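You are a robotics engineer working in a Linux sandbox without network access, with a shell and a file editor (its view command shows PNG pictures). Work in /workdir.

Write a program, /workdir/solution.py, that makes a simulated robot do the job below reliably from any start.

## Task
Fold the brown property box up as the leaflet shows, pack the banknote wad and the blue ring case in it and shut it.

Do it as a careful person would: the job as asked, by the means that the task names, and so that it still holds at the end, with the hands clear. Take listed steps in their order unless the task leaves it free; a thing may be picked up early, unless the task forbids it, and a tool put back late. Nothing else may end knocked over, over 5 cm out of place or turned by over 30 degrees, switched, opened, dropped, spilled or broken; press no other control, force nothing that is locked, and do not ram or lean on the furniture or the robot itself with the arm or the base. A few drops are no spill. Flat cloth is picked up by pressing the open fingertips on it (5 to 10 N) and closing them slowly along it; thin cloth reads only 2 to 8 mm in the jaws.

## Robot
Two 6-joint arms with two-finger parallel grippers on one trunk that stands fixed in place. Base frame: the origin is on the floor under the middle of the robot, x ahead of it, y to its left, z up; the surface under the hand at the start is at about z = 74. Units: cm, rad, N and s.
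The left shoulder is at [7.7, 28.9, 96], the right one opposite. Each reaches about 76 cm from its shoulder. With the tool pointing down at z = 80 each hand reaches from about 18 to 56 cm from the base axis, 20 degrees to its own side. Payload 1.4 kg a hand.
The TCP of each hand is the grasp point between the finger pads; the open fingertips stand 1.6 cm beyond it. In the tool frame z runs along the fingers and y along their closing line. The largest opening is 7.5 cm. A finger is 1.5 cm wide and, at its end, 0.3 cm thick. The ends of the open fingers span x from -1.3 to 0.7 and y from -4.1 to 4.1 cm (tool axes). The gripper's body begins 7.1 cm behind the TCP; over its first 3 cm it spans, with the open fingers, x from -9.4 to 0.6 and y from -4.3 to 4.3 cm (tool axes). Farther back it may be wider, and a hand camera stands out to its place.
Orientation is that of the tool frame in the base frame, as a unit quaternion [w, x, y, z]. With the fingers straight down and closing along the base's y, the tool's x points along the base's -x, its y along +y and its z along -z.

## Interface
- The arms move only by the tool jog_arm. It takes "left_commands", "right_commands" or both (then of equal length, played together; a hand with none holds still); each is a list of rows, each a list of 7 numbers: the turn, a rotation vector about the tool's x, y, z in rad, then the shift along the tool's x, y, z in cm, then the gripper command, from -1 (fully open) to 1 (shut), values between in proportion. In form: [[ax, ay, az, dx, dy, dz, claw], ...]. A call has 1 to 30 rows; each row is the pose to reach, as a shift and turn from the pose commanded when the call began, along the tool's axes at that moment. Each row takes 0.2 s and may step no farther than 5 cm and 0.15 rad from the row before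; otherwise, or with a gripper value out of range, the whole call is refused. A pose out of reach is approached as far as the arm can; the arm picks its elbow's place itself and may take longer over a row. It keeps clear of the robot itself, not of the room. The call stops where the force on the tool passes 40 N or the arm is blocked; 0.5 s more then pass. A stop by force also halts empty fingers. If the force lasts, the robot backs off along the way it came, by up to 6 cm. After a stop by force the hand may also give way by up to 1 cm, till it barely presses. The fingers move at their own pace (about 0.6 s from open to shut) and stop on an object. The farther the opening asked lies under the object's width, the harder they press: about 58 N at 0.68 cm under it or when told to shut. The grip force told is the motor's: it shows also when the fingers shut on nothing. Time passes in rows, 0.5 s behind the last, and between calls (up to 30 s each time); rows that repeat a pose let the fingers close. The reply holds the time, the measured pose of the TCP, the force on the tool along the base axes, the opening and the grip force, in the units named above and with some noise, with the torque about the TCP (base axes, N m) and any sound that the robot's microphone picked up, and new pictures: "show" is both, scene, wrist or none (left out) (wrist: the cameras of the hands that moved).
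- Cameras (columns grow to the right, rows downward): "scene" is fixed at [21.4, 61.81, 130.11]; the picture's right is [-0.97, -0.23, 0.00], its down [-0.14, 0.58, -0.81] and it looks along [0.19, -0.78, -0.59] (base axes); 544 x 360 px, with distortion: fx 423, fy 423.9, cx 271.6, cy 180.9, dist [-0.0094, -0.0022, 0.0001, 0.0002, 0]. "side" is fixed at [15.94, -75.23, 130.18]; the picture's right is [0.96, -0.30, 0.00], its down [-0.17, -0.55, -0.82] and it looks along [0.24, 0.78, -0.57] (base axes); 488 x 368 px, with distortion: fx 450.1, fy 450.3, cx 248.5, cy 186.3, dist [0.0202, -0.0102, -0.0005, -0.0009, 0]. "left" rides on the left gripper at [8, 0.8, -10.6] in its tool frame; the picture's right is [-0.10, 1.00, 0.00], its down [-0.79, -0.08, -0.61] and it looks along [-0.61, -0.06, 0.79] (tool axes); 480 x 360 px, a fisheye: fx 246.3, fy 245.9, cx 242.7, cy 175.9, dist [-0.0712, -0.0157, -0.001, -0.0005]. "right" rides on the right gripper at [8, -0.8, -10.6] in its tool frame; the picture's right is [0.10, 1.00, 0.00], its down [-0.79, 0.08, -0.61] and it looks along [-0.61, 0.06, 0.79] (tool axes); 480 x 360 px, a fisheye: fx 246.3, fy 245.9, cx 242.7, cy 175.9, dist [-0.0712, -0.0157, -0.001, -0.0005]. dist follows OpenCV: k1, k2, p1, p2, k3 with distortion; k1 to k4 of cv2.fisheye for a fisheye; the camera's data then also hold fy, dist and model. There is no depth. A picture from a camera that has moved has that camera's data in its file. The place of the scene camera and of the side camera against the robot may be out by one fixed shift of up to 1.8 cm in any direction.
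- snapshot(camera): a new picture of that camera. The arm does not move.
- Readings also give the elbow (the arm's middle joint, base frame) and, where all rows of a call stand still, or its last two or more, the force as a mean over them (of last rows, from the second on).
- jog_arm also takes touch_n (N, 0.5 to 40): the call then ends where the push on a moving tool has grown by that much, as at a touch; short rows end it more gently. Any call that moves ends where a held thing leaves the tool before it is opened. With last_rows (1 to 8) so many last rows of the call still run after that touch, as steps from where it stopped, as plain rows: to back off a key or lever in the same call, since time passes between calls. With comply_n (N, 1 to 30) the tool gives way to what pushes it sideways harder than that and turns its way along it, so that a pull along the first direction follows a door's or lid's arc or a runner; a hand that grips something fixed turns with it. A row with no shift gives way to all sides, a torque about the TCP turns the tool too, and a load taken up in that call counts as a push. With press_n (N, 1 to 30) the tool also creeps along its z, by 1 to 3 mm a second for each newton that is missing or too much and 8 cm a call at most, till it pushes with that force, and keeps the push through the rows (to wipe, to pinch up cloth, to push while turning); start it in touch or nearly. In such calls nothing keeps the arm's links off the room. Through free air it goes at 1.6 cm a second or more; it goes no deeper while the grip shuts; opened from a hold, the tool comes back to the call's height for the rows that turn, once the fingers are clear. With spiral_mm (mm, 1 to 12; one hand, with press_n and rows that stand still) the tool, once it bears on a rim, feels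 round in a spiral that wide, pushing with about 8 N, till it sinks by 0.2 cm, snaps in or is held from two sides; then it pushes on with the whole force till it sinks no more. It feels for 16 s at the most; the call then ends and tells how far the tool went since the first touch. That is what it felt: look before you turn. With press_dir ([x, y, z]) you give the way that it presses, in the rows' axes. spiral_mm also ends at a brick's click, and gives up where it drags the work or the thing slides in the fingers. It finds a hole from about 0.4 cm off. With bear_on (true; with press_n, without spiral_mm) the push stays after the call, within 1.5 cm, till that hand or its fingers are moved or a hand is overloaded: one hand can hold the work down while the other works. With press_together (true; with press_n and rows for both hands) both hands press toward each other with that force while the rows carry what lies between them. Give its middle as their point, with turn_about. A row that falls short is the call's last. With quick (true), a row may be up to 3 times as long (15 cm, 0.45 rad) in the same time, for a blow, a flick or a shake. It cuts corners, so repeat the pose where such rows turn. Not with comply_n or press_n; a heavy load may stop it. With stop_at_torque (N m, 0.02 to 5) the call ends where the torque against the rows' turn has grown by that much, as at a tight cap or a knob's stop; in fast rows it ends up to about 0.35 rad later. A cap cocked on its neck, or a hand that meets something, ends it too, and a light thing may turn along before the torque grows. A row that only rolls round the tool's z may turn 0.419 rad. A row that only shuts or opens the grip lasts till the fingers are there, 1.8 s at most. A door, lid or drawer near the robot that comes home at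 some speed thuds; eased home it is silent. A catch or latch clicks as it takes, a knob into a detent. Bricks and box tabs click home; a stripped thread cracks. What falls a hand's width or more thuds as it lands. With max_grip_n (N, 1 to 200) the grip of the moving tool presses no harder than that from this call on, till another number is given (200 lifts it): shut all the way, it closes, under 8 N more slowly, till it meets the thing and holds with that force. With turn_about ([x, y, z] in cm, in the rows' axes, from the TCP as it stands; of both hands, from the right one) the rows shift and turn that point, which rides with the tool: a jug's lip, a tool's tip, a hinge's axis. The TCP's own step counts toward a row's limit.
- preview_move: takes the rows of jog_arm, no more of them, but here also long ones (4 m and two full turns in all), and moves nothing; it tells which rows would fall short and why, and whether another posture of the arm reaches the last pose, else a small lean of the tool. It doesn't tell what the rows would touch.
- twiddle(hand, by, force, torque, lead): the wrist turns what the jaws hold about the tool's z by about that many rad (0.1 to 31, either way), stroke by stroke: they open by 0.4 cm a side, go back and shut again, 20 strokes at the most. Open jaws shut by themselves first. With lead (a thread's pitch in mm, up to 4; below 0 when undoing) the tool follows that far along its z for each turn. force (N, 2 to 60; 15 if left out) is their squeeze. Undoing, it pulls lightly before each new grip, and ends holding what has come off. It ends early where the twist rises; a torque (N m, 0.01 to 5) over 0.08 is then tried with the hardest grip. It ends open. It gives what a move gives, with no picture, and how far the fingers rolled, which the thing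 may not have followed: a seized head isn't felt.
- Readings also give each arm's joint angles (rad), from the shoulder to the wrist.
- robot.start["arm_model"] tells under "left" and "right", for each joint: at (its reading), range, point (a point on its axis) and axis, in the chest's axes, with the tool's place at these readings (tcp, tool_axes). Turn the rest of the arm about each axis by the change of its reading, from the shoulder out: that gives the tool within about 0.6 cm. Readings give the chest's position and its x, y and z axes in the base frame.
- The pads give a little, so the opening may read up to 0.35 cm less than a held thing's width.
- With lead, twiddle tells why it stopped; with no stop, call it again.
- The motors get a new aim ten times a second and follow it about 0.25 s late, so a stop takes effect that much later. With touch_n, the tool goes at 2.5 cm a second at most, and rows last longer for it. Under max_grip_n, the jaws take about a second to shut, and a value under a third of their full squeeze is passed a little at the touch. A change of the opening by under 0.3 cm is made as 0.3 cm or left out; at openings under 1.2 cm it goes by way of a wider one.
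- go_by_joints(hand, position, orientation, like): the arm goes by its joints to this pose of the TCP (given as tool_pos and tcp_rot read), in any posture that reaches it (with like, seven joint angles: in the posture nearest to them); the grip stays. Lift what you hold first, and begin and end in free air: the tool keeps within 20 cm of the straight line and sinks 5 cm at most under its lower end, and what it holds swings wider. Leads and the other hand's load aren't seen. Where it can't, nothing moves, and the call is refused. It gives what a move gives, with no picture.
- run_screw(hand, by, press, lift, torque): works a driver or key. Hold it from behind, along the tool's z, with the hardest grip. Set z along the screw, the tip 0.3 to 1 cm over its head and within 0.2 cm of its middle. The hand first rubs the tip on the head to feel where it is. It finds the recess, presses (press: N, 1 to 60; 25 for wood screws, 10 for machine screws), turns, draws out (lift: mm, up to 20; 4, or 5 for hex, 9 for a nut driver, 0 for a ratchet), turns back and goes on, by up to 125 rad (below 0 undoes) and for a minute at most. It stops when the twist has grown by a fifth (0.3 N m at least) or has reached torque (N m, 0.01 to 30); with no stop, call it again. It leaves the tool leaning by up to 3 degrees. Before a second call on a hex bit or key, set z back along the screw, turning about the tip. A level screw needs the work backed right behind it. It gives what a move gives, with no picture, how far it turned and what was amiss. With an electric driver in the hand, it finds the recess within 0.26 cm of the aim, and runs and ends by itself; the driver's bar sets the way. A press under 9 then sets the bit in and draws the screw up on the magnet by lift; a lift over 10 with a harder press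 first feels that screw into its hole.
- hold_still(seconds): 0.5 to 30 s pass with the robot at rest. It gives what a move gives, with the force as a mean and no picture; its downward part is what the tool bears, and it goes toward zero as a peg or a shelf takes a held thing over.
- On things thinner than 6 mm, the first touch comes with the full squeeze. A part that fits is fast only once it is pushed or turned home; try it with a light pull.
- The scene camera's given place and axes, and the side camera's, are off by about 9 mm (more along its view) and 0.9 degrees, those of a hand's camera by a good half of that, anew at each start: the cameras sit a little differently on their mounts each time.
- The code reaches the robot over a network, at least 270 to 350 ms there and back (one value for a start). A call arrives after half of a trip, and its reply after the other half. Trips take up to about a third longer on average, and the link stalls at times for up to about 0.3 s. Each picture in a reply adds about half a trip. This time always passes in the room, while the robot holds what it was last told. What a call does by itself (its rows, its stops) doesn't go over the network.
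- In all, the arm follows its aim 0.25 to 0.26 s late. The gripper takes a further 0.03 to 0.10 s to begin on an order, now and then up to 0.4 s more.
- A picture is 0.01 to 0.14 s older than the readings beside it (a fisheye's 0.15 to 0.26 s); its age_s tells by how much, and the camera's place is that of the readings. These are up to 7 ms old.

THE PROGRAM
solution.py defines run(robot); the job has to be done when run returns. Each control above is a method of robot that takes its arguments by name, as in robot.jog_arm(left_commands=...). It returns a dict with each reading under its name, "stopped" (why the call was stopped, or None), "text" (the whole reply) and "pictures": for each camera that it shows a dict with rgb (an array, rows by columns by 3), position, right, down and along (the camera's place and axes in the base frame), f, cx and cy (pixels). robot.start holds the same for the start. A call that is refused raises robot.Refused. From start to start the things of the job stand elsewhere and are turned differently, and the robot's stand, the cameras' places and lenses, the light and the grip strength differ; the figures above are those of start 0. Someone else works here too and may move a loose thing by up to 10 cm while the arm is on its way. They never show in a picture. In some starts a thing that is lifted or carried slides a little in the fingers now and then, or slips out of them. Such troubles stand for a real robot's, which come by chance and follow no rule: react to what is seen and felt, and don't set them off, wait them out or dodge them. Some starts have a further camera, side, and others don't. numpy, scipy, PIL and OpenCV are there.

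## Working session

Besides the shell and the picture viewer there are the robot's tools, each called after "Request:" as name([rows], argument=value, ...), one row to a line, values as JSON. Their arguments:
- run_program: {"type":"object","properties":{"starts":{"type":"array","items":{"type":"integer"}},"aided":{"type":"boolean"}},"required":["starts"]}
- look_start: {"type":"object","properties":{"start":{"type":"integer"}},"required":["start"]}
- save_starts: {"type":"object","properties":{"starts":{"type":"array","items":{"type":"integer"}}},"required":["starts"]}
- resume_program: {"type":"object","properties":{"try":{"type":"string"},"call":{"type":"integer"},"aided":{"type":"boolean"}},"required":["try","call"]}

Start 0 reads:
t: 0.0
left_tool_pos: [31.8, 10.68, 95.16]
left_tcp_rot: [0.003, 0.001, 1.0, 0.004]
left_force: [-0.7, 0.4, -0.3]
left_ft_torque: [-0.02, -0.01, 0.01]
left_finger_gap: 7.49
left_finger_force: 0.0
left_joint angles: [0.574, 0.333, 0.0, 1.545, 1.262, 1.58, 0.572]
left_elbow: [14.88, 24.21, 120.91]
right_tool_pos: [32.81, -21.84, 99.76]
right_tcp_rot: [0.0, -0.001, 1.0, 0.005]
right_force: [0.6, 0.3, 0.4]
right_ft_torque: [0.03, -0.03, -0.02]
right_finger_gap: 7.49
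right_finger_force: 0.0
right_joint angles: [0.251, 0.192, 0.0, 1.545, 1.401, 1.56, 0.248]
right_elbow: [12.81, -28.29, 121.89]
chest position: [-0.02, 0.0, 96.0]
chest axes: [[1.0, 0.0, 0.0], [0.0, 1.0, 0.0], [0.0, 0.0, 1.0]]
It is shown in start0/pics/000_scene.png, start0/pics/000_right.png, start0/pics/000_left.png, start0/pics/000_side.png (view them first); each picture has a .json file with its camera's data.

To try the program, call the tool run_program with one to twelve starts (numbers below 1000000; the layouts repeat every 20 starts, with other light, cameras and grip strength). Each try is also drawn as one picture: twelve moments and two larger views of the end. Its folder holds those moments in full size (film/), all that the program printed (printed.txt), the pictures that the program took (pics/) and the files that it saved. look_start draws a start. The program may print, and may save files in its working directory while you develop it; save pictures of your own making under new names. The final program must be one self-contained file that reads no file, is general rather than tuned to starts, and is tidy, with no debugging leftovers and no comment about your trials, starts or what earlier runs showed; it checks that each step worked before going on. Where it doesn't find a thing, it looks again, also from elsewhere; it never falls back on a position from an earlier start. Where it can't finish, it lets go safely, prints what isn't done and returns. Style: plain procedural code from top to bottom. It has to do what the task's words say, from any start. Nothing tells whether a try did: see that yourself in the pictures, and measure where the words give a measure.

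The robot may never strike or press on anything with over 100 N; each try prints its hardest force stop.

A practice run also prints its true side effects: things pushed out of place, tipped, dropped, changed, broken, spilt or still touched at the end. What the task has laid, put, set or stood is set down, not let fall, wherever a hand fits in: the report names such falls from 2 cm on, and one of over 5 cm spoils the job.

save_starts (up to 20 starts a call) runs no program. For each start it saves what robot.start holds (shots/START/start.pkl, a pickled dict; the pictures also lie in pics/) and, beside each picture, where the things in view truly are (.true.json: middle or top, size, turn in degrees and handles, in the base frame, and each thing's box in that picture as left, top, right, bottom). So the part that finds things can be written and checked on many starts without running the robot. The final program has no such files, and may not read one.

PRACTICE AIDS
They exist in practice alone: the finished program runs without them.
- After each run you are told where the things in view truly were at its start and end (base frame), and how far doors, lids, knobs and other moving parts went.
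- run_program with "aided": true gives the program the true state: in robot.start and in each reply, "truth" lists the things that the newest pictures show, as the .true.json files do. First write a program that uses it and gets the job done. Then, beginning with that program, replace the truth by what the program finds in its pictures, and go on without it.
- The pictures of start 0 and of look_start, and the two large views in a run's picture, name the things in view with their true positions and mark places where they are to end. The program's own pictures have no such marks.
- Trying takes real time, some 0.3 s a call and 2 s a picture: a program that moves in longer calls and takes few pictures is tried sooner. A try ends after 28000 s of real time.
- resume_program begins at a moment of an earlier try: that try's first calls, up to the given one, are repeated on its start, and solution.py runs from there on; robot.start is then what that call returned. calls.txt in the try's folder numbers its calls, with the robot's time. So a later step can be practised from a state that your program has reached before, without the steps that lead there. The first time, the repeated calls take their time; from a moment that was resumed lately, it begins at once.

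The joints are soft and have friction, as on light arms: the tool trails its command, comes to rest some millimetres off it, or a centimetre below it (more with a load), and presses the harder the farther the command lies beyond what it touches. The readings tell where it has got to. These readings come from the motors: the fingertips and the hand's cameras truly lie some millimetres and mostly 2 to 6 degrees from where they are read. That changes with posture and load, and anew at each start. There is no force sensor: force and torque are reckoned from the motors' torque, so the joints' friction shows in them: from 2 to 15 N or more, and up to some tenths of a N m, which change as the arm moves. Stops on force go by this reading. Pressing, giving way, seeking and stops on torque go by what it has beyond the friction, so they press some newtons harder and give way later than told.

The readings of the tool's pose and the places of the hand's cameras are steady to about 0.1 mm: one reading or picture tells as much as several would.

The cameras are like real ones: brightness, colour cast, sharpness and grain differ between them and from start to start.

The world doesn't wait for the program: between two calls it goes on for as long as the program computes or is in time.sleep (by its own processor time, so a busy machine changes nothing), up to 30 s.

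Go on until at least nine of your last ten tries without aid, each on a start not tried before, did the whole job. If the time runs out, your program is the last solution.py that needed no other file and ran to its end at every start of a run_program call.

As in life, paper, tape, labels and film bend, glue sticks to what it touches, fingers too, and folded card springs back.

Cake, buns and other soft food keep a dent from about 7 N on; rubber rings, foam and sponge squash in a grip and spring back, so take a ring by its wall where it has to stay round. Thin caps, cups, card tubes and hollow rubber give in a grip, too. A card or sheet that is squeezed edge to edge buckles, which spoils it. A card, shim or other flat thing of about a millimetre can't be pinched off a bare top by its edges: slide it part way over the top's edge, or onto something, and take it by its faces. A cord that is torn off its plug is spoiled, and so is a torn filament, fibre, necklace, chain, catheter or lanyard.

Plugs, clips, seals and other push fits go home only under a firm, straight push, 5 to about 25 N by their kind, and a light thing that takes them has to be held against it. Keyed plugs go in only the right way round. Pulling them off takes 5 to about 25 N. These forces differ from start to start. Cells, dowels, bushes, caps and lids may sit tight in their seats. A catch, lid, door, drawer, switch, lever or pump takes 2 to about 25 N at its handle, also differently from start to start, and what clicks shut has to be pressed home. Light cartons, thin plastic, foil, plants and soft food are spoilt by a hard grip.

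```bash
cd /workdir; ls -laR . | head -50; cat start0/pics/*.json; nproc; free -g; python3 -c "import sys,cv2,numpy,scipy;print(sys.version,cv2.__version__,numpy.__version__,scipy.__version__)"
```

```text
.:
total 16
drwxr-xr-x  4 agent agent 4096 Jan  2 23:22 .
drwxr-xr-x 22 root  root  4096 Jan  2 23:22 ..
drwxr-xr-x  2 agent agent 4096 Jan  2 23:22 pics
drwxr-xr-x  3 agent agent 4096 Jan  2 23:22 start0

./pics:
total 8
drwxr-xr-x 2 agent agent 4096 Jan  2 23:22 .
drwxr-xr-x 4 agent agent 4096 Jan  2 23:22 ..

./start0:
total 12
drwxr-xr-x 3 agent agent 4096 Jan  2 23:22 .
drwxr-xr-x 4 agent agent 4096 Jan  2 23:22 ..
drwxr-xr-x 2 agent agent 4096 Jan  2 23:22 pics

./start0/pics:
total 1112
drwxr-xr-x 2 agent agent   4096 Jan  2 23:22 .
drwxr-xr-x 3 agent agent   4096 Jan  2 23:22 ..
-rw-r--r-- 1 agent agent    273 Jan  1  1970 000_left.json
-rw-r--r-- 1 agent agent 251918 Jan  1  1970 000_left.png
-rw-r--r-- 1 agent agent    271 Jan  1  1970 000_right.json
-rw-r--r-- 1 agent agent 236312 Jan  1  1970 000_right.png
-rw-r--r-- 1 agent agent    275 Jan  1  1970 000_scene.json
-rw-r--r-- 1 agent agent 329696 Jan  1  1970 000_scene.png
-rw-r--r-- 1 agent agent    277 Jan  1  1970 000_side.json
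-rw-r--r-- 1 agent agent 288668 Jan  1  1970 000_side.png
{"position": [23.73, 11.35, 105.69], "right": [0.099, 0.995, 0.0073], "down": [0.7835, -0.0824, 0.6159], "along": [0.6135, -0.0552, -0.7878], "f": 246.3, "cx": 242.7, "cy": 175.9, "fy": 245.9, "dist": [-0.0712, -0.0157, -0.001, -0.0005], "model": "fisheye", "age_s": 0.183}{"position": [24.9, -22.78, 110.37], "right": [-0.1003, 0.9949, 0.01], "down": [0.7868, 0.0732, 0.6128], "along": [0.6089, 0.0694, -0.7902], "f": 246.3, "cx": 242.7, "cy": 175.9, "fy": 245.9, "dist": [-0.0712, -0.0157, -0.001, -0.0005], "model": "fisheye", "age_s": 0.16}{"position": [21.4, 61.81, 130.11], "right": [-0.9723, -0.2336, 0.0], "down": [-0.1385, 0.5764, -0.8054], "along": [0.1881, -0.7831, -0.5928], "f": 423.0, "cx": 271.6, "cy": 180.9, "fy": 423.9, "dist": [-0.0094, -0.0022, 0.0001, 0.0002, 0], "model": "radial", "age_s": 0.103}{"position": [15.94, -75.23, 130.18], "right": [0.9553, -0.2956, 0.0], "down": [-0.1687, -0.5453, -0.8211], "along": [0.2427, 0.7844, -0.5709], "f": 450.1, "cx": 248.5, "cy": 186.3, "fy": 450.3, "dist": [0.0202, -0.0102, -0.0005, -0.0009, 0], "model": "radial", "age_s": 0.116}2
               total        used        free      shared  buff/cache   available
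Mem:               3           0           3           0           0           3
Swap:              0           0           0
3.13.15 (main, Aug  5 2026, 12:25:43) [GCC 15.3.0] 4.12.0 2.3.5 1.16.1
```

View /workdir/start0/pics/000_scene.png

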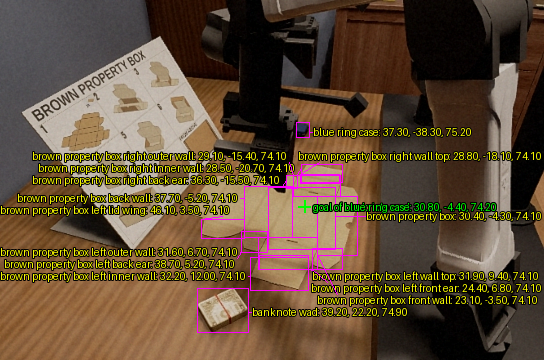

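View /workdir/start0/pics/000_side.png

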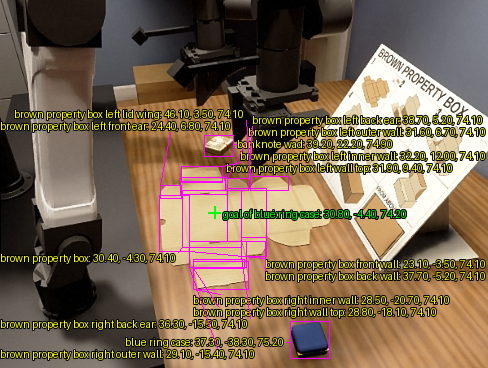

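View /workdir/start0/pics/000_left.png

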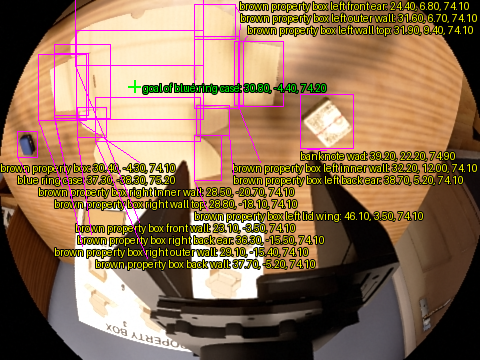

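View /workdir/start0/pics/000_right.png

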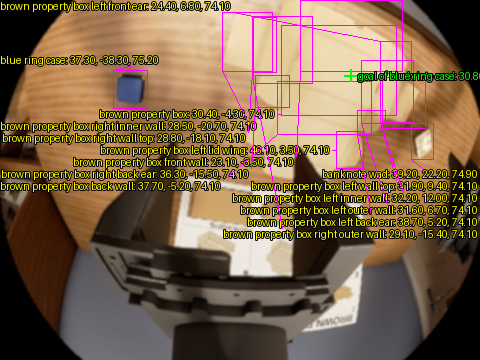

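Request:
save_starts(starts=[0,1,2,3,4,5,6,7,8,9,10,11,12,13,14,15,16,17,18,19])

```text
shots/0: start.pkl, pics/000_scene.true.json, pics/000_right.true.json, pics/000_left.true.json, pics/000_side.true.json
shots/1: start.pkl, pics/000_scene.true.json, pics/000_right.true.json, pics/000_left.true.json, pics/000_side.true.json
shots/2: start.pkl, pics/000_scene.true.json, pics/000_right.true.json, pics/000_left.true.json, pics/000_side.true.json
shots/3: start.pkl, pics/000_scene.true.json, pics/000_right.true.json, pics/000_left.true.json, pics/000_side.true.json
shots/4: start.pkl, pics/000_scene.true.json, pics/000_right.true.json, pics/000_left.true.json, pics/000_side.true.json
shots/5: start.pkl, pics/000_scene.true.json, pics/000_right.true.json, pics/000_left.true.json, pics/000_side.true.json
shots/6: start.pkl, pics/000_scene.true.json, pics/000_right.true.json, pics/000_left.true.json, pics/000_side.true.json
shots/7: start.pkl, pics/000_scene.true.json, pics/000_right.true.json, pics/000_left.true.json, pics/000_side.true.json
shots/8: start.pkl, pics/000_scene.true.json, pics/000_right.true.json, pics/000_left.true.json, pics/000_side.true.json
shots/9: start.pkl, pics/000_scene.true.json, pics/000_right.true.json, pics/000_left.true.json, pics/000_side.true.json
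shots/10: start.pkl, pics/000_scene.true.json, pics/000_right.true.json, pics/000_left.true.json, pics/000_side.true.json
shots/11: start.pkl, pics/000_scene.true.json, pics/000_right.true.json, pics/000_left.true.json, pics/000_side.true.json
shots/12: start.pkl, pics/000_scene.true.json, pics/000_right.true.json, pics/000_left.true.json, pics/000_side.true.json
shots/13: start.pkl, pics/000_scene.true.json, pics/000_right.true.json, pics/000_left.true.json, pics/000_side.true.json
shots/14: start.pkl, pics/000_scene.true.json, pics/000_right.true.json, pics/000_left.true.json, pics/000_side.true.json
shots/15: start.pkl, pics/000_scene.true.json, pics/000_right.true.json, pics/000_left.true.json, pics/000_side.true.json
shots/16: start.pkl, pics/000_scene.true.json, pics/000_right.true.json, pics/000_left.true.json, pics/000_side.true.json
shots/17: start.pkl, pics/000_scene.true.json, pics/000_right.true.json, pics/000_left.true.json, pics/000_side.true.json
shots/18: start.pkl, pics/000_scene.true.json, pics/000_right.true.json, pics/000_left.true.json, pics/000_side.true.json
shots/19: start.pkl, pics/000_scene.true.json, pics/000_right.true.json, pics/000_left.true.json, pics/000_side.true.json
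```

```bash
cd /workdir; ls -la shots/0 shots/0/pics; cat shots/0/pics/000_scene.true.json; python3 -c "
import pickle
d=pickle.load(open('shots/0/start.pkl','rb'))
for k,v in d.items():
    if k!='pictures': print(k,v)
for c,p in d['pictures'].items():
    print(c,{k:(v if k!='rgb' else v.shape) for k,v in p.items()})
"
```

```text
shots/0:
total 2132
drwxr-xr-x  3 agent agent    4096 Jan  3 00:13 .
drwxr-xr-x 22 agent agent    4096 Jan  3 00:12 ..
drwxr-xr-x  2 agent agent    4096 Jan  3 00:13 pics
-rw-r--r--  1 agent agent 2168527 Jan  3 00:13 start.pkl

shots/0/pics:
total 1048
drwxr-xr-x 2 agent agent   4096 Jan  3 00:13 .
drwxr-xr-x 3 agent agent   4096 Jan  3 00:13 ..
-rw-r--r-- 1 agent agent    273 Jan  1  1970 000_left.json
-rw-r--r-- 1 agent agent 226302 Jan  1  1970 000_left.png
-rw-r--r-- 1 agent agent   3425 Jan  1  1970 000_left.true.json
-rw-r--r-- 1 agent agent    271 Jan  1  1970 000_right.json
-rw-r--r-- 1 agent agent 208625 Jan  1  1970 000_right.png
-rw-r--r-- 1 agent agent   3432 Jan  1  1970 000_right.true.json
-rw-r--r-- 1 agent agent    275 Jan  1  1970 000_scene.json
-rw-r--r-- 1 agent agent 321595 Jan  1  1970 000_scene.png
-rw-r--r-- 1 agent agent   3450 Jan  1  1970 000_scene.true.json
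-rw-r--r-- 1 agent agent    277 Jan  1  1970 000_side.json
-rw-r--r-- 1 agent agent 268053 Jan  1  1970 000_side.png
-rw-r--r-- 1 agent agent   3450 Jan  1  1970 000_side.true.json
{"time_s": 0.0, "things": [{"name": "brown property box", "centre": [30.4, -4.3, 74.1], "size": [17.1, 9.7, 0.2], "yaw": -96.0, "tilt": 0, "foot_top_z": [74.0, 74.2], "box": [268, 187, 335, 249]}, {"name": "banknote wad", "centre": [39.2, 22.2, 74.9], "size": [5.2, 6.6, 1.8], "yaw": 134.0, "tilt": 0, "foot_top_z": [74.0, 75.8], "box": [197, 288, 248, 332]}, {"name": "brown property box inside", "top": [30.8, -4.4, 74.2], "size": [13.2, 7.1], "yaw": -96.0}, {"name": "blue ring case", "centre": [37.3, -38.3, 75.2], "size": [4.6, 4.6, 2.4], "yaw": 83.0, "tilt": 0, "foot_top_z": [74.0, 76.4], "box": [296, 122, 309, 137]}, {"name": "brown property box left wall top", "centre": [31.9, 9.4, 74.1], "moves": "turns", "axis": [0.99, -0.11, 0.0], "pivot": [31.9, 9.2, 74.1], "now": -0.0, "shut_open": [90.0, 0.0], "box": [259, 255, 308, 269]}, {"name": "brown property box left inner wall", "centre": [32.2, 12.0, 74.1], "handles": [[32.4, 13.7, 74.1]], "moves": "turns", "axis": [0.99, -0.11, 0.0], "pivot": [31.9, 9.6, 74.1], "now": -0.0, "shut_open": [90.0, 0.0], "box": [250, 257, 308, 290]}, {"name": "brown property box left outer wall", "centre": [31.6, 6.7, 74.1], "moves": "turns", "axis": [0.99, -0.11, 0.0], "pivot": [31.3, 4.2, 74.1], "now": -0.0, "shut_open": [90.0, 0.0], "box": [258, 237, 317, 269]}, {"name": "brown property box left front ear", "centre": [24.4, 6.8, 74.1], "handles": [[24.9, 8.3, 74.1]], "moves": "turns", "axis": [0.99, -0.11, 0.0], "pivot": [23.9, 4.8, 74.1], "now": -0.0, "shut_open": [90.0, 0.0], "box": [312, 248, 342, 269]}, {"name": "brown property box left back ear", "centre":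 [38.7, 5.2, 74.1], "handles": [[38.5, 6.8, 74.1]], "moves": "turns", "axis": [0.99, -0.11, 0.0], "pivot": [38.6, 3.1, 74.1], "now": 0.0, "shut_open": [90.0, 0.0], "box": [241, 231, 267, 252]}, {"name": "brown property box right inner wall", "centre": [28.5, -20.7, 74.1], "handles": [[28.4, -22.4, 74.1]], "moves": "turns", "axis": [-0.99, 0.11, 0.0], "pivot": [28.8, -18.3, 74.1], "now": -0.0, "shut_open": [90.0, 0.0], "box": [301, 164, 342, 182]}, {"name": "brown property box right wall top", "centre": [28.8, -18.1, 74.1], "moves": "turns", "axis": [-0.99, 0.11, 0.0], "pivot": [28.9, -17.8, 74.1], "now": -0.0, "shut_open": [90.0, 0.0], "box": [300, 174, 339, 183]}, {"name": "brown property box left lid wing", "centre": [46.1, 3.5, 74.1], "handles": [[47.2, 5.0, 74.1]], "moves": "turns", "axis": [0.99, -0.11, 0.0], "pivot": [45.6, 1.8, 74.1], "now": 0.0, "shut_open": [90.0, 0.0], "box": [201, 219, 244, 238]}, {"name": "brown property box front wall", "centre": [23.1, -3.5, 74.1], "moves": "turns", "axis": [0.11, 0.99, 0.0], "pivot": [25.5, -3.8, 74.1], "now": 0.0, "shut_open": [90.0, 0.0], "box": [317, 196, 357, 255]}, {"name": "brown property box right back ear", "centre": [36.3, -15.5, 74.1], "handles": [[35.8, -17.0, 74.1]], "moves": "turns", "axis": [-0.99, 0.11, 0.0], "pivot": [36.8, -13.5, 74.1], "now": 0.0, "shut_open": [90.0, 0.0], "box": [286, 175, 297, 188]}, {"name": "brown property box right outer wall", "centre": [29.1, -15.4, 74.1], "moves": "turns", "axis": [-0.99, 0.11, 0.0], "pivot": [29.4, -12.9, 74.1], "now": -0.0, "shut_open": [90.0, 0.0], "box": [293, 175, 340, 196]}, {"name": "brown property box back wall", "centre": [37.7, -5.2, 74.1], "moves": "turns", "axis": [-0.11, -0.99, 0.0], "pivot": [35.2, -4.9, 74.1], "now": -0.0, "shut_open": [90.0, 0.0],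 "box": [244, 186, 292, 237]}]}stopped None
text t: 0.0
left_tool_pos: [31.8, 10.68, 95.16]
left_tcp_rot: [0.003, 0.001, 1.0, 0.004]
left_force: [-0.7, 0.4, -0.3]
left_ft_torque: [-0.02, -0.01, 0.01]
left_finger_gap: 7.49
left_finger_force: 0.0
left_joint angles: [0.574, 0.333, 0.0, 1.545, 1.262, 1.58, 0.572]
left_elbow: [14.88, 24.21, 120.91]
right_tool_pos: [32.81, -21.84, 99.76]
right_tcp_rot: [0.0, -0.001, 1.0, 0.005]
right_force: [0.6, 0.3, 0.4]
right_ft_torque: [0.03, -0.03, -0.02]
right_finger_gap: 7.49
right_finger_force: 0.0
right_joint angles: [0.251, 0.192, 0.0, 1.545, 1.401, 1.56, 0.248]
right_elbow: [12.81, -28.29, 121.89]
chest position: [-0.02, 0.0, 96.0]
chest axes: [[1.0, 0.0, 0.0], [0.0, 1.0, 0.0], [0.0, 0.0, 1.0]]
t 0.0
left_tool_pos [31.8, 10.68, 95.16]
left_tcp_rot [0.003, 0.001, 1.0, 0.004]
left_force [-0.7, 0.4, -0.3]
left_ft_torque [-0.02, -0.01, 0.01]
left_finger_gap 7.49
left_finger_force 0.0
left_joint angles [0.574, 0.333, 0.0, 1.545, 1.262, 1.58, 0.572]
left_elbow [14.88, 24.21, 120.91]
right_tool_pos [32.81, -21.84, 99.76]
right_tcp_rot [0.0, -0.001, 1.0, 0.005]
right_force [0.6, 0.3, 0.4]
right_ft_torque [0.03, -0.03, -0.02]
right_finger_gap 7.49
right_finger_force 0.0
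right_joint angles [0.251, 0.192, 0.0, 1.545, 1.401, 1.56, 0.248]
right_elbow [12.81, -28.29, 121.89]
chest position [-0.02, 0.0, 96.0]
chest axes [[1.0, 0.0, 0.0], [0.0, 1.0, 0.0], [0.0, 0.0, 1.0]]
arm_model {'left': {'at': [0.57369, 0.33406, 0.0, 1.54497, 1.26135, 1.57987, 0.57194], 'range': [[-2.58309, 3.01942], [-1.53589, 2.05949], [0.0, 0.0], [0.03491, 3.05433], [-1.53589, 1.53589], [0.03491, 3.10669], [-2.05949, 2.05949]], 'point': [[6.0, 30.0, -4.09], [7.68, 28.91, 0.0], [7.68, 28.91, 0.0], [14.95, 24.21, 24.94], [36.09, 10.56, 23.22], [39.41, 8.41, 15.83], [36.12, 10.58, 12.29]], 'axis': [[0.0, 0.0, -1.0], [0.5427, 0.8399, 0.0], [0.0, 0.0, 0.0], [0.5427, 0.8399, 0.0], [0.5427, 0.8399, 0.0], [0.8399, -0.5427, 0.0011], [-0.0058, -0.007, 1.0]], 'slides': [False, False, False, False, False, False, False], 'tcp': [31.79, 10.68, -0.83], 'tool_axes': [[-1.0, 0.0017, -0.0058], [0.0017, 1.0, 0.007], [0.0058, 0.007, -1.0]]}, 'right': {'at': [0.25063, 0.19199, 0.0, 1.54427, 1.40237, 1.56102, 0.24819], 'range': [[-2.58309, 3.01942], [-1.53589, 2.05949], [0.0, 0.0], [0.03491, 3.05433], [-1.53589, 1.53589], [0.03491, 3.10669], [-2.05949, 2.05949]], 'point': [[6.0, -30.0, -4.09], [7.94, -29.5, 0.0], [7.94, -29.5, 0.0], [12.82, -28.25, 25.91], [37.19, -22.01, 27.8], [41.03, -21.03, 20.41], [37.21, -21.97, 16.87]], 'axis': [[0.0, 0.0, 1.0], [-0.2481, 0.9687, 0.0], [0.0, 0.0, 0.0], [-0.2481, 0.9687, 0.0], [-0.2481, 0.9687, 0.0], [-0.9687, -0.2481, -0.003], [0.0005, 0.0102, -0.9999]], 'slides': [False, False, False, False, False, False, False], 'tcp': [32.82, -21.85, 3.77], 'tool_axes': [[-1.0, -0.0026, -0.0005], [-0.0026, 0.9999, 0.0102], [0.0005, 0.0102, -0.9999]]}}
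scene {'position': array([ 21.4 ,  61.81, 130.11]), 'right': array([-0.9723, -0.2336,  0.    ]), 'down': array([-0.1385,  0.5764, -0.8054]), 'along': array([ 0.1881, -0.7831, -0.5928]), 'f': 423.0, 'cx': 271.6, 'cy': 180.9, 'fy': 423.9, 'dist': array([-0.0094, -0.0022,  0.0001,  0.0002,  0.    ]), 'model': 'radial', 'age_s': 0.103, 'rgb': (360, 544, 3)}
right {'position': array([ 24.9 , -22.78, 110.37]), 'right': array([-0.1003,  0.9949,  0.01  ]), 'down': array([0.7868, 0.0732, 0.6128]), 'along': array([ 0.6089,  0.0694, -0.7902]), 'f': 246.3, 'cx': 242.7, 'cy': 175.9, 'fy': 245.9, 'dist': array([-0.0712, -0.0157, -0.001 , -0.0005]), 'model': 'fisheye', 'age_s': 0.16, 'rgb': (360, 480, 3)}
left {'position': array([ 23.73,  11.35, 105.69]), 'right': array([0.099 , 0.995 , 0.0073]), 'down': array([ 0.7835, -0.0824,  0.6159]), 'along': array([ 0.6135, -0.0552, -0.7878]), 'f': 246.3, 'cx': 242.7, 'cy': 175.9, 'fy': 245.9, 'dist': array([-0.0712, -0.0157, -0.001 , -0.0005]), 'model': 'fisheye', 'age_s': 0.183, 'rgb': (360, 480, 3)}
side {'position': array([ 15.94, -75.23, 130.18]), 'right': array([ 0.9553, -0.2956,  0.    ]), 'down': array([-0.1687, -0.5453, -0.8211]), 'along': array([ 0.2427,  0.7844, -0.5709]), 'f': 450.1, 'cx': 248.5, 'cy': 186.3, 'fy': 450.3, 'dist': array([ 0.0202, -0.0102, -0.0005, -0.0009,  0.    ]), 'model': 'radial', 'age_s': 0.116, 'rgb': (368, 488, 3)}
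```

```bash
cd /workdir; mkdir -p v; python3 -c "
import cv2,numpy as np
for c in ['scene','side','left','right']:
    im=cv2.imread(f'shots/0/pics/000_{c}.png')
    cv2.imwrite(f'v/s0_{c}.png',cv2.resize(im,None,fx=3,fy=3,interpolation=cv2.INTER_CUBIC))
"
```

```text
(no output)
```

View /workdir/v/s0_scene.png

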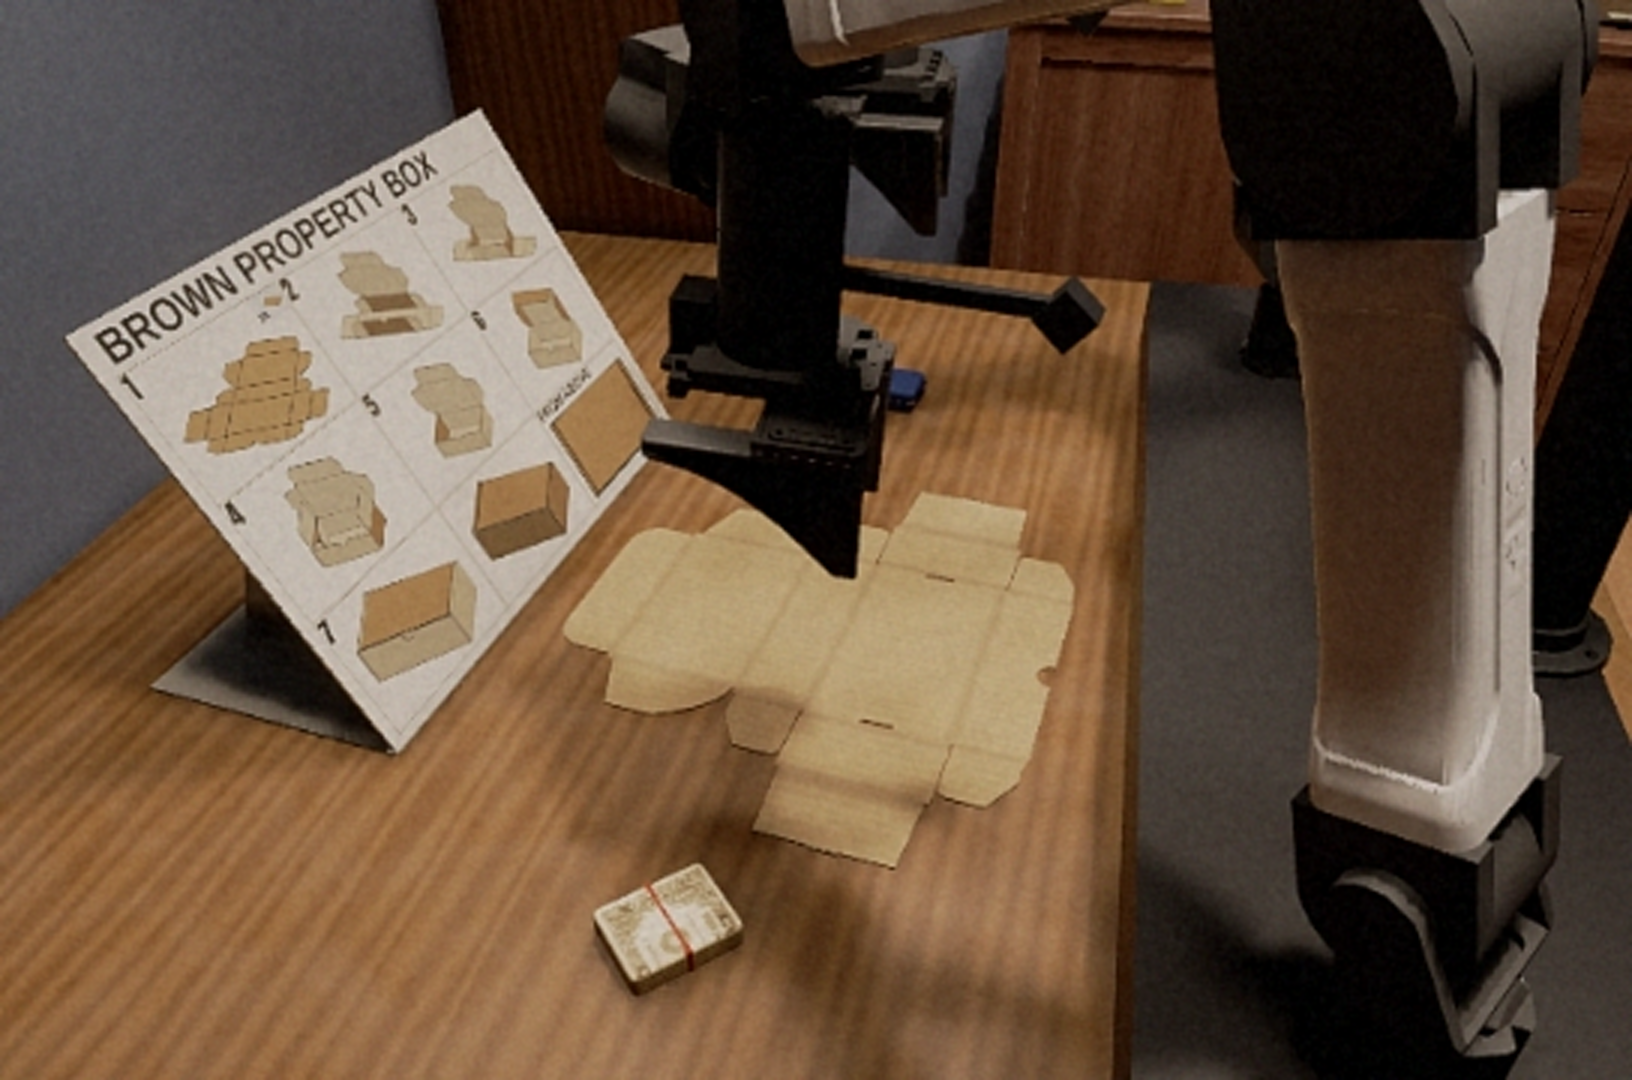

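View /workdir/v/s0_side.png

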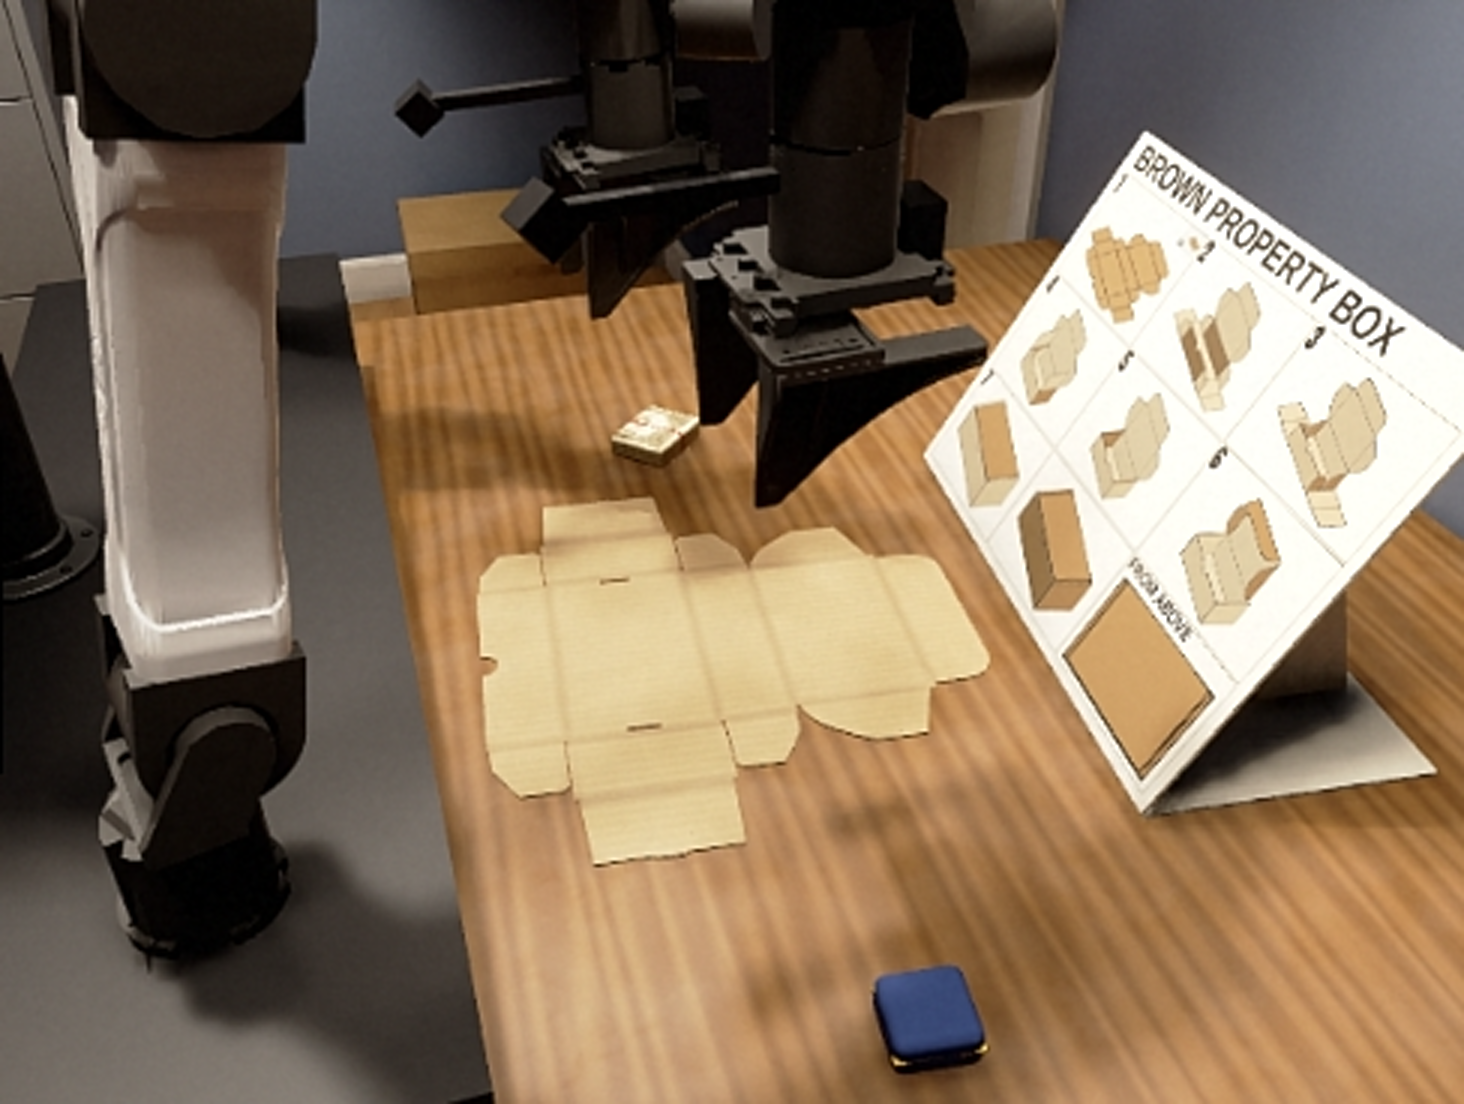

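```bash
cd /workdir; cat > lay.py <<'E'
import json,pickle,numpy as np,cv2,glob
for s in range(20):
    T={}
    for f in glob.glob(f'shots/{s}/pics/*.true.json'):
        for t in json.load(open(f))['things']: T[t['name']]=t
    d=pickle.load(open(f'shots/{s}/start.pkl','rb'))
    print(s,list(d['pictures']),d['chest position'],d['left_tool_pos'],d['right_tool_pos'])
    for n,t in T.items():
        if 'moves' not in t: print('    ',n,t.get('centre',t.get('top')),t['size'],t['yaw'])
    print('    ',len(T),[n[19:] for n,t in T.items() if 'moves' in t and abs(t['now'])>0.01])
for c in ['scene','side']:
    ims=[cv2.resize(cv2.imread(f'shots/{s}/pics/000_{c}.png'),(480,330)) for s in range(20)]
    cv2.imwrite(f'v/all_{c}.png',np.vstack([np.hstack(ims[i*4:i*4+4]) for i in range(5)]))
E
python3 lay.py
```

```text
0 ['scene', 'right', 'left', 'side'] [-0.02, 0.0, 96.0] [31.8, 10.68, 95.16] [32.81, -21.84, 99.76]
     brown property box [30.4, -4.3, 74.1] [17.1, 9.7, 0.2] -96.0
     banknote wad [39.2, 22.2, 74.9] [5.2, 6.6, 1.8] 134.0
     brown property box inside [30.8, -4.4, 74.2] [13.2, 7.1] -96.0
     blue ring case [37.3, -38.3, 75.2] [4.6, 4.6, 2.4] 83.0
     16 []
1 ['scene', 'right', 'left', 'side'] [-0.0, 0.0, 96.0] [26.57, 45.92, 101.75] [31.47, -11.44, 95.22]
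     brown property box [38.3, 1.5, 74.1] [17.1, 9.7, 0.2] -107.0
     banknote wad [44.1, 24.2, 74.9] [5.2, 6.6, 1.8] -63.0
     brown property box inside [38.7, 1.4, 74.2] [13.2, 7.1] -107.0
     blue ring case [49.2, -31.3, 75.2] [4.6, 4.6, 2.4] 62.0
     16 []
2 ['scene', 'right', 'left', 'side'] [0.0, -0.01, 96.01] [29.84, 40.55, 95.18] [21.46, -51.25, 98.39]
     brown property box [42.1, -11.2, 74.1] [17.1, 9.7, 0.2] -115.0
     banknote wad [58.1, 13.2, 74.9] [5.2, 6.6, 1.8] 170.0
     brown property box inside [42.5, -11.4, 74.2] [13.2, 7.1] -115.0
     blue ring case [55.9, -44.2, 75.2] [4.6, 4.6, 2.4] 71.0
     9 []
3 ['scene', 'right', 'left', 'side'] [-0.0, -0.01, 96.0] [27.39, -0.74, 95.39] [28.0, -37.5, 100.55]
     brown property box [27.3, -19.1, 74.1] [17.1, 9.7, 0.2] -101.0
     banknote wad [36.7, 18.0, 74.9] [5.2, 6.6, 1.8] 76.0
     brown property box inside [27.7, -19.1, 74.2] [13.2, 7.1] -101.0
     blue ring case [39.6, -41.8, 75.2] [4.6, 4.6, 2.4] 79.0
     16 []
4 ['scene', 'right', 'left', 'side'] [-0.01, -0.02, 96.0] [27.4, 0.94, 95.43] [24.54, -59.49, 95.33]
     brown property box [36.6, -11.7, 74.1] [17.1, 9.7, 0.2] -53.0
     banknote wad [47.5, 13.0, 74.9] [5.2, 6.6, 1.8] -69.0
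     brown property box inside [36.9, -11.5, 74.2] [13.2, 7.1] -53.0
     blue ring case [45.3, -44.3, 75.2] [4.6, 4.6, 2.4] 65.0
     16 []
5 ['scene', 'right', 'left', 'side'] [-0.0, -0.01, 95.99] [37.44, 20.42, 95.3] [35.72, -16.61, 95.19]
     brown property box [26.4, 2.1, 74.1] [17.1, 9.7, 0.2] -51.0
     banknote wad [33.9, 26.9, 74.9] [5.2, 6.6, 1.8] 117.0
     brown property box inside [26.7, 2.3, 74.2] [13.2, 7.1] -51.0
     blue ring case [41.0, -33.2, 75.2] [4.6, 4.6, 2.4] 86.0
     16 []
6 ['scene', 'right', 'left', 'side'] [-0.0, -0.02, 95.99] [26.31, 46.63, 97.8] [32.86, -52.17, 95.3]
     brown property box [31.5, -1.3, 74.1] [17.1, 9.7, 0.2] -116.0
     banknote wad [45.6, 31.3, 74.9] [5.2, 6.6, 1.8] -92.0
     brown property box inside [31.8, -1.5, 74.2] [13.2, 7.1] -116.0
     blue ring case [44.6, -25.8, 75.2] [4.6, 4.6, 2.4] 112.0
     11 []
7 ['scene', 'right', 'left', 'side'] [0.02, 0.01, 95.99] [23.66, 49.28, 101.32] [35.79, -48.09, 95.21]
     brown property box [49.2, 9.6, 74.1] [17.1, 9.7, 0.2] -112.0
     banknote wad [53.9, 34.6, 74.9] [5.2, 6.6, 1.8] 147.0
     brown property box inside [49.6, 9.4, 74.2] [13.2, 7.1] -112.0
     blue ring case [56.7, -23.6, 75.2] [4.6, 4.6, 2.4] 117.0
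     5 []
8 ['scene', 'right', 'left', 'side'] [0.0, 0.02, 96.01] [35.66, 47.82, 95.38] [29.11, -56.24, 95.4]
     brown property box [48.0, -9.7, 74.1] [17.1, 9.7, 0.2] -95.0
     banknote wad [48.6, 21.7, 74.9] [5.2, 6.6, 1.8] -58.0
     brown property box inside [48.4, -9.7, 74.2] [13.2, 7.1] -95.0
     blue ring case [55.2, -30.7, 75.2] [4.6, 4.6, 2.4] 66.0
     8 []
9 ['scene', 'right', 'left', 'side'] [-0.02, -0.01, 95.99] [32.26, 22.63, 99.13] [29.84, -40.59, 99.42]
     brown property box [38.4, 13.7, 74.1] [17.1, 9.7, 0.2] -89.0
     banknote wad [43.9, 34.0, 75.0] [5.2, 6.6, 1.8] -23.0
     brown property box inside [38.8, 13.7, 74.2] [13.2, 7.1] -89.0
     blue ring case [50.2, -18.7, 75.2] [4.6, 4.6, 2.4] 117.0
     16 ['left outer wall', 'left wall top', 'left inner wall']
10 ['scene', 'right', 'left', 'side'] [-0.01, -0.01, 96.01] [28.88, 42.59, 94.97] [28.31, -56.83, 95.26]
     brown property box [40.6, -7.8, 74.1] [17.1, 9.7, 0.2] -108.0
     banknote wad [50.8, 20.9, 74.9] [5.2, 6.6, 1.8] 100.0
     brown property box inside [41.0, -7.9, 74.2] [13.2, 7.1] -108.0
     blue ring case [49.7, -38.1, 75.2] [4.6, 4.6, 2.4] 87.0
     8 []
11 ['scene', 'right', 'left', 'side'] [-0.01, 0.01, 95.99] [26.63, 5.87, 99.54] [28.01, -57.11, 95.42]
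     brown property box [37.8, -10.2, 74.1] [17.1, 9.7, 0.2] -91.0
     banknote wad [52.8, 23.2, 74.9] [5.2, 6.6, 1.8] -58.0
     brown property box inside [38.2, -10.2, 74.2] [13.2, 7.1] -91.0
     blue ring case [45.7, -34.1, 75.2] [4.6, 4.6, 2.4] 108.0
     16 []
12 ['scene', 'right', 'left', 'side'] [-0.0, 0.0, 95.99] [30.37, 25.34, 95.16] [30.12, -39.28, 95.02]
     brown property box [27.4, 13.1, 74.1] [17.1, 9.7, 0.2] -84.0
     banknote wad [36.2, 35.5, 74.9] [5.2, 6.6, 1.8] 19.0
     brown property box inside [27.8, 13.1, 74.2] [13.2, 7.1] -84.0
     blue ring case [40.3, -24.3, 75.2] [4.6, 4.6, 2.4] 68.0
     16 []
13 ['scene', 'right', 'left', 'side'] [-0.01, -0.02, 96.01] [26.51, 7.23, 99.38] [37.39, -20.39, 95.12]
     brown property box [31.1, -2.1, 74.1] [17.1, 9.7, 0.2] -105.0
     banknote wad [44.8, 27.8, 74.9] [5.2, 6.6, 1.8] 92.0
     brown property box inside [31.5, -2.2, 74.2] [13.2, 7.1] -105.0
     blue ring case [43.9, -28.7, 75.2] [4.6, 4.6, 2.4] 85.0
     16 []
14 ['scene', 'right', 'left', 'side'] [0.0, -0.02, 95.98] [30.67, 37.78, 94.85] [18.73, -52.8, 100.19]
     brown property box [35.3, -14.9, 74.1] [17.1, 9.7, 0.2] -109.0
     banknote wad [47.6, 11.7, 74.9] [5.2, 6.6, 1.8] -167.0
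     brown property box inside [35.6, -15.1, 74.2] [13.2, 7.1] -109.0
     blue ring case [43.6, -44.7, 75.2] [4.6, 4.6, 2.4] 83.0
     11 []
15 ['scene', 'right', 'left', 'side'] [-0.02, -0.01, 96.02] [30.76, 37.97, 94.99] [30.32, -35.58, 99.08]
     brown property box [31.6, -12.9, 74.1] [17.1, 9.7, 0.2] -61.0
     banknote wad [37.9, 12.3, 74.9] [5.2, 6.6, 1.8] 8.0
     brown property box inside [31.9, -12.7, 74.2] [13.2, 7.1] -61.0
     blue ring case [36.9, -39.9, 75.2] [4.6, 4.6, 2.4] 98.0
     16 []
16 ['scene', 'right', 'left', 'side'] [0.01, -0.02, 96.01] [28.24, 43.65, 95.04] [24.36, -49.2, 101.21]
     brown property box [49.6, -8.9, 74.1] [17.1, 9.7, 0.2] -58.0
     banknote wad [58.0, 23.6, 74.9] [5.2, 6.6, 1.8] 155.0
     brown property box inside [50.0, -8.7, 74.2] [13.2, 7.1] -58.0
     blue ring case [58.9, -32.4, 75.2] [4.6, 4.6, 2.4] 85.0
     4 []
17 ['scene', 'right', 'left', 'side'] [0.01, -0.01, 96.01] [30.69, 38.92, 95.2] [23.98, -60.27, 95.46]
     brown property box [41.9, -18.0, 74.1] [17.1, 9.7, 0.2] -112.0
     banknote wad [52.8, 17.3, 74.9] [5.2, 6.6, 1.8] -48.0
     brown property box inside [42.3, -18.2, 74.2] [13.2, 7.1] -112.0
     blue ring case [55.4, -43.8, 75.2] [4.6, 4.6, 2.4] 79.0
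     10 []
18 ['scene', 'right', 'left', 'side'] [-0.01, 0.0, 96.0] [31.3, 11.34, 95.26] [34.8, -18.27, 95.16]
     brown property box [33.1, -3.2, 74.1] [17.1, 9.7, 0.2] -58.0
     banknote wad [46.9, 32.8, 74.9] [5.2, 6.6, 1.8] -123.0
     brown property box inside [33.5, -3.0, 74.2] [13.2, 7.1] -58.0
     blue ring case [42.0, -26.6, 75.2] [4.6, 4.6, 2.4] 114.0
     16 []
19 ['scene', 'right', 'left', 'side'] [0.0, 0.01, 95.99] [28.8, 56.61, 95.35] [32.11, -9.21, 95.19]
     brown property box [33.8, 8.6, 74.1] [17.1, 9.7, 0.2] -126.0
     banknote wad [46.7, 34.5, 74.9] [5.2, 6.6, 1.8] -122.0
     brown property box inside [34.1, 8.4, 74.2] [13.2, 7.1] -126.0
     blue ring case [39.9, -29.4, 75.2] [4.6, 4.6, 2.4] 78.0
     16 []
```

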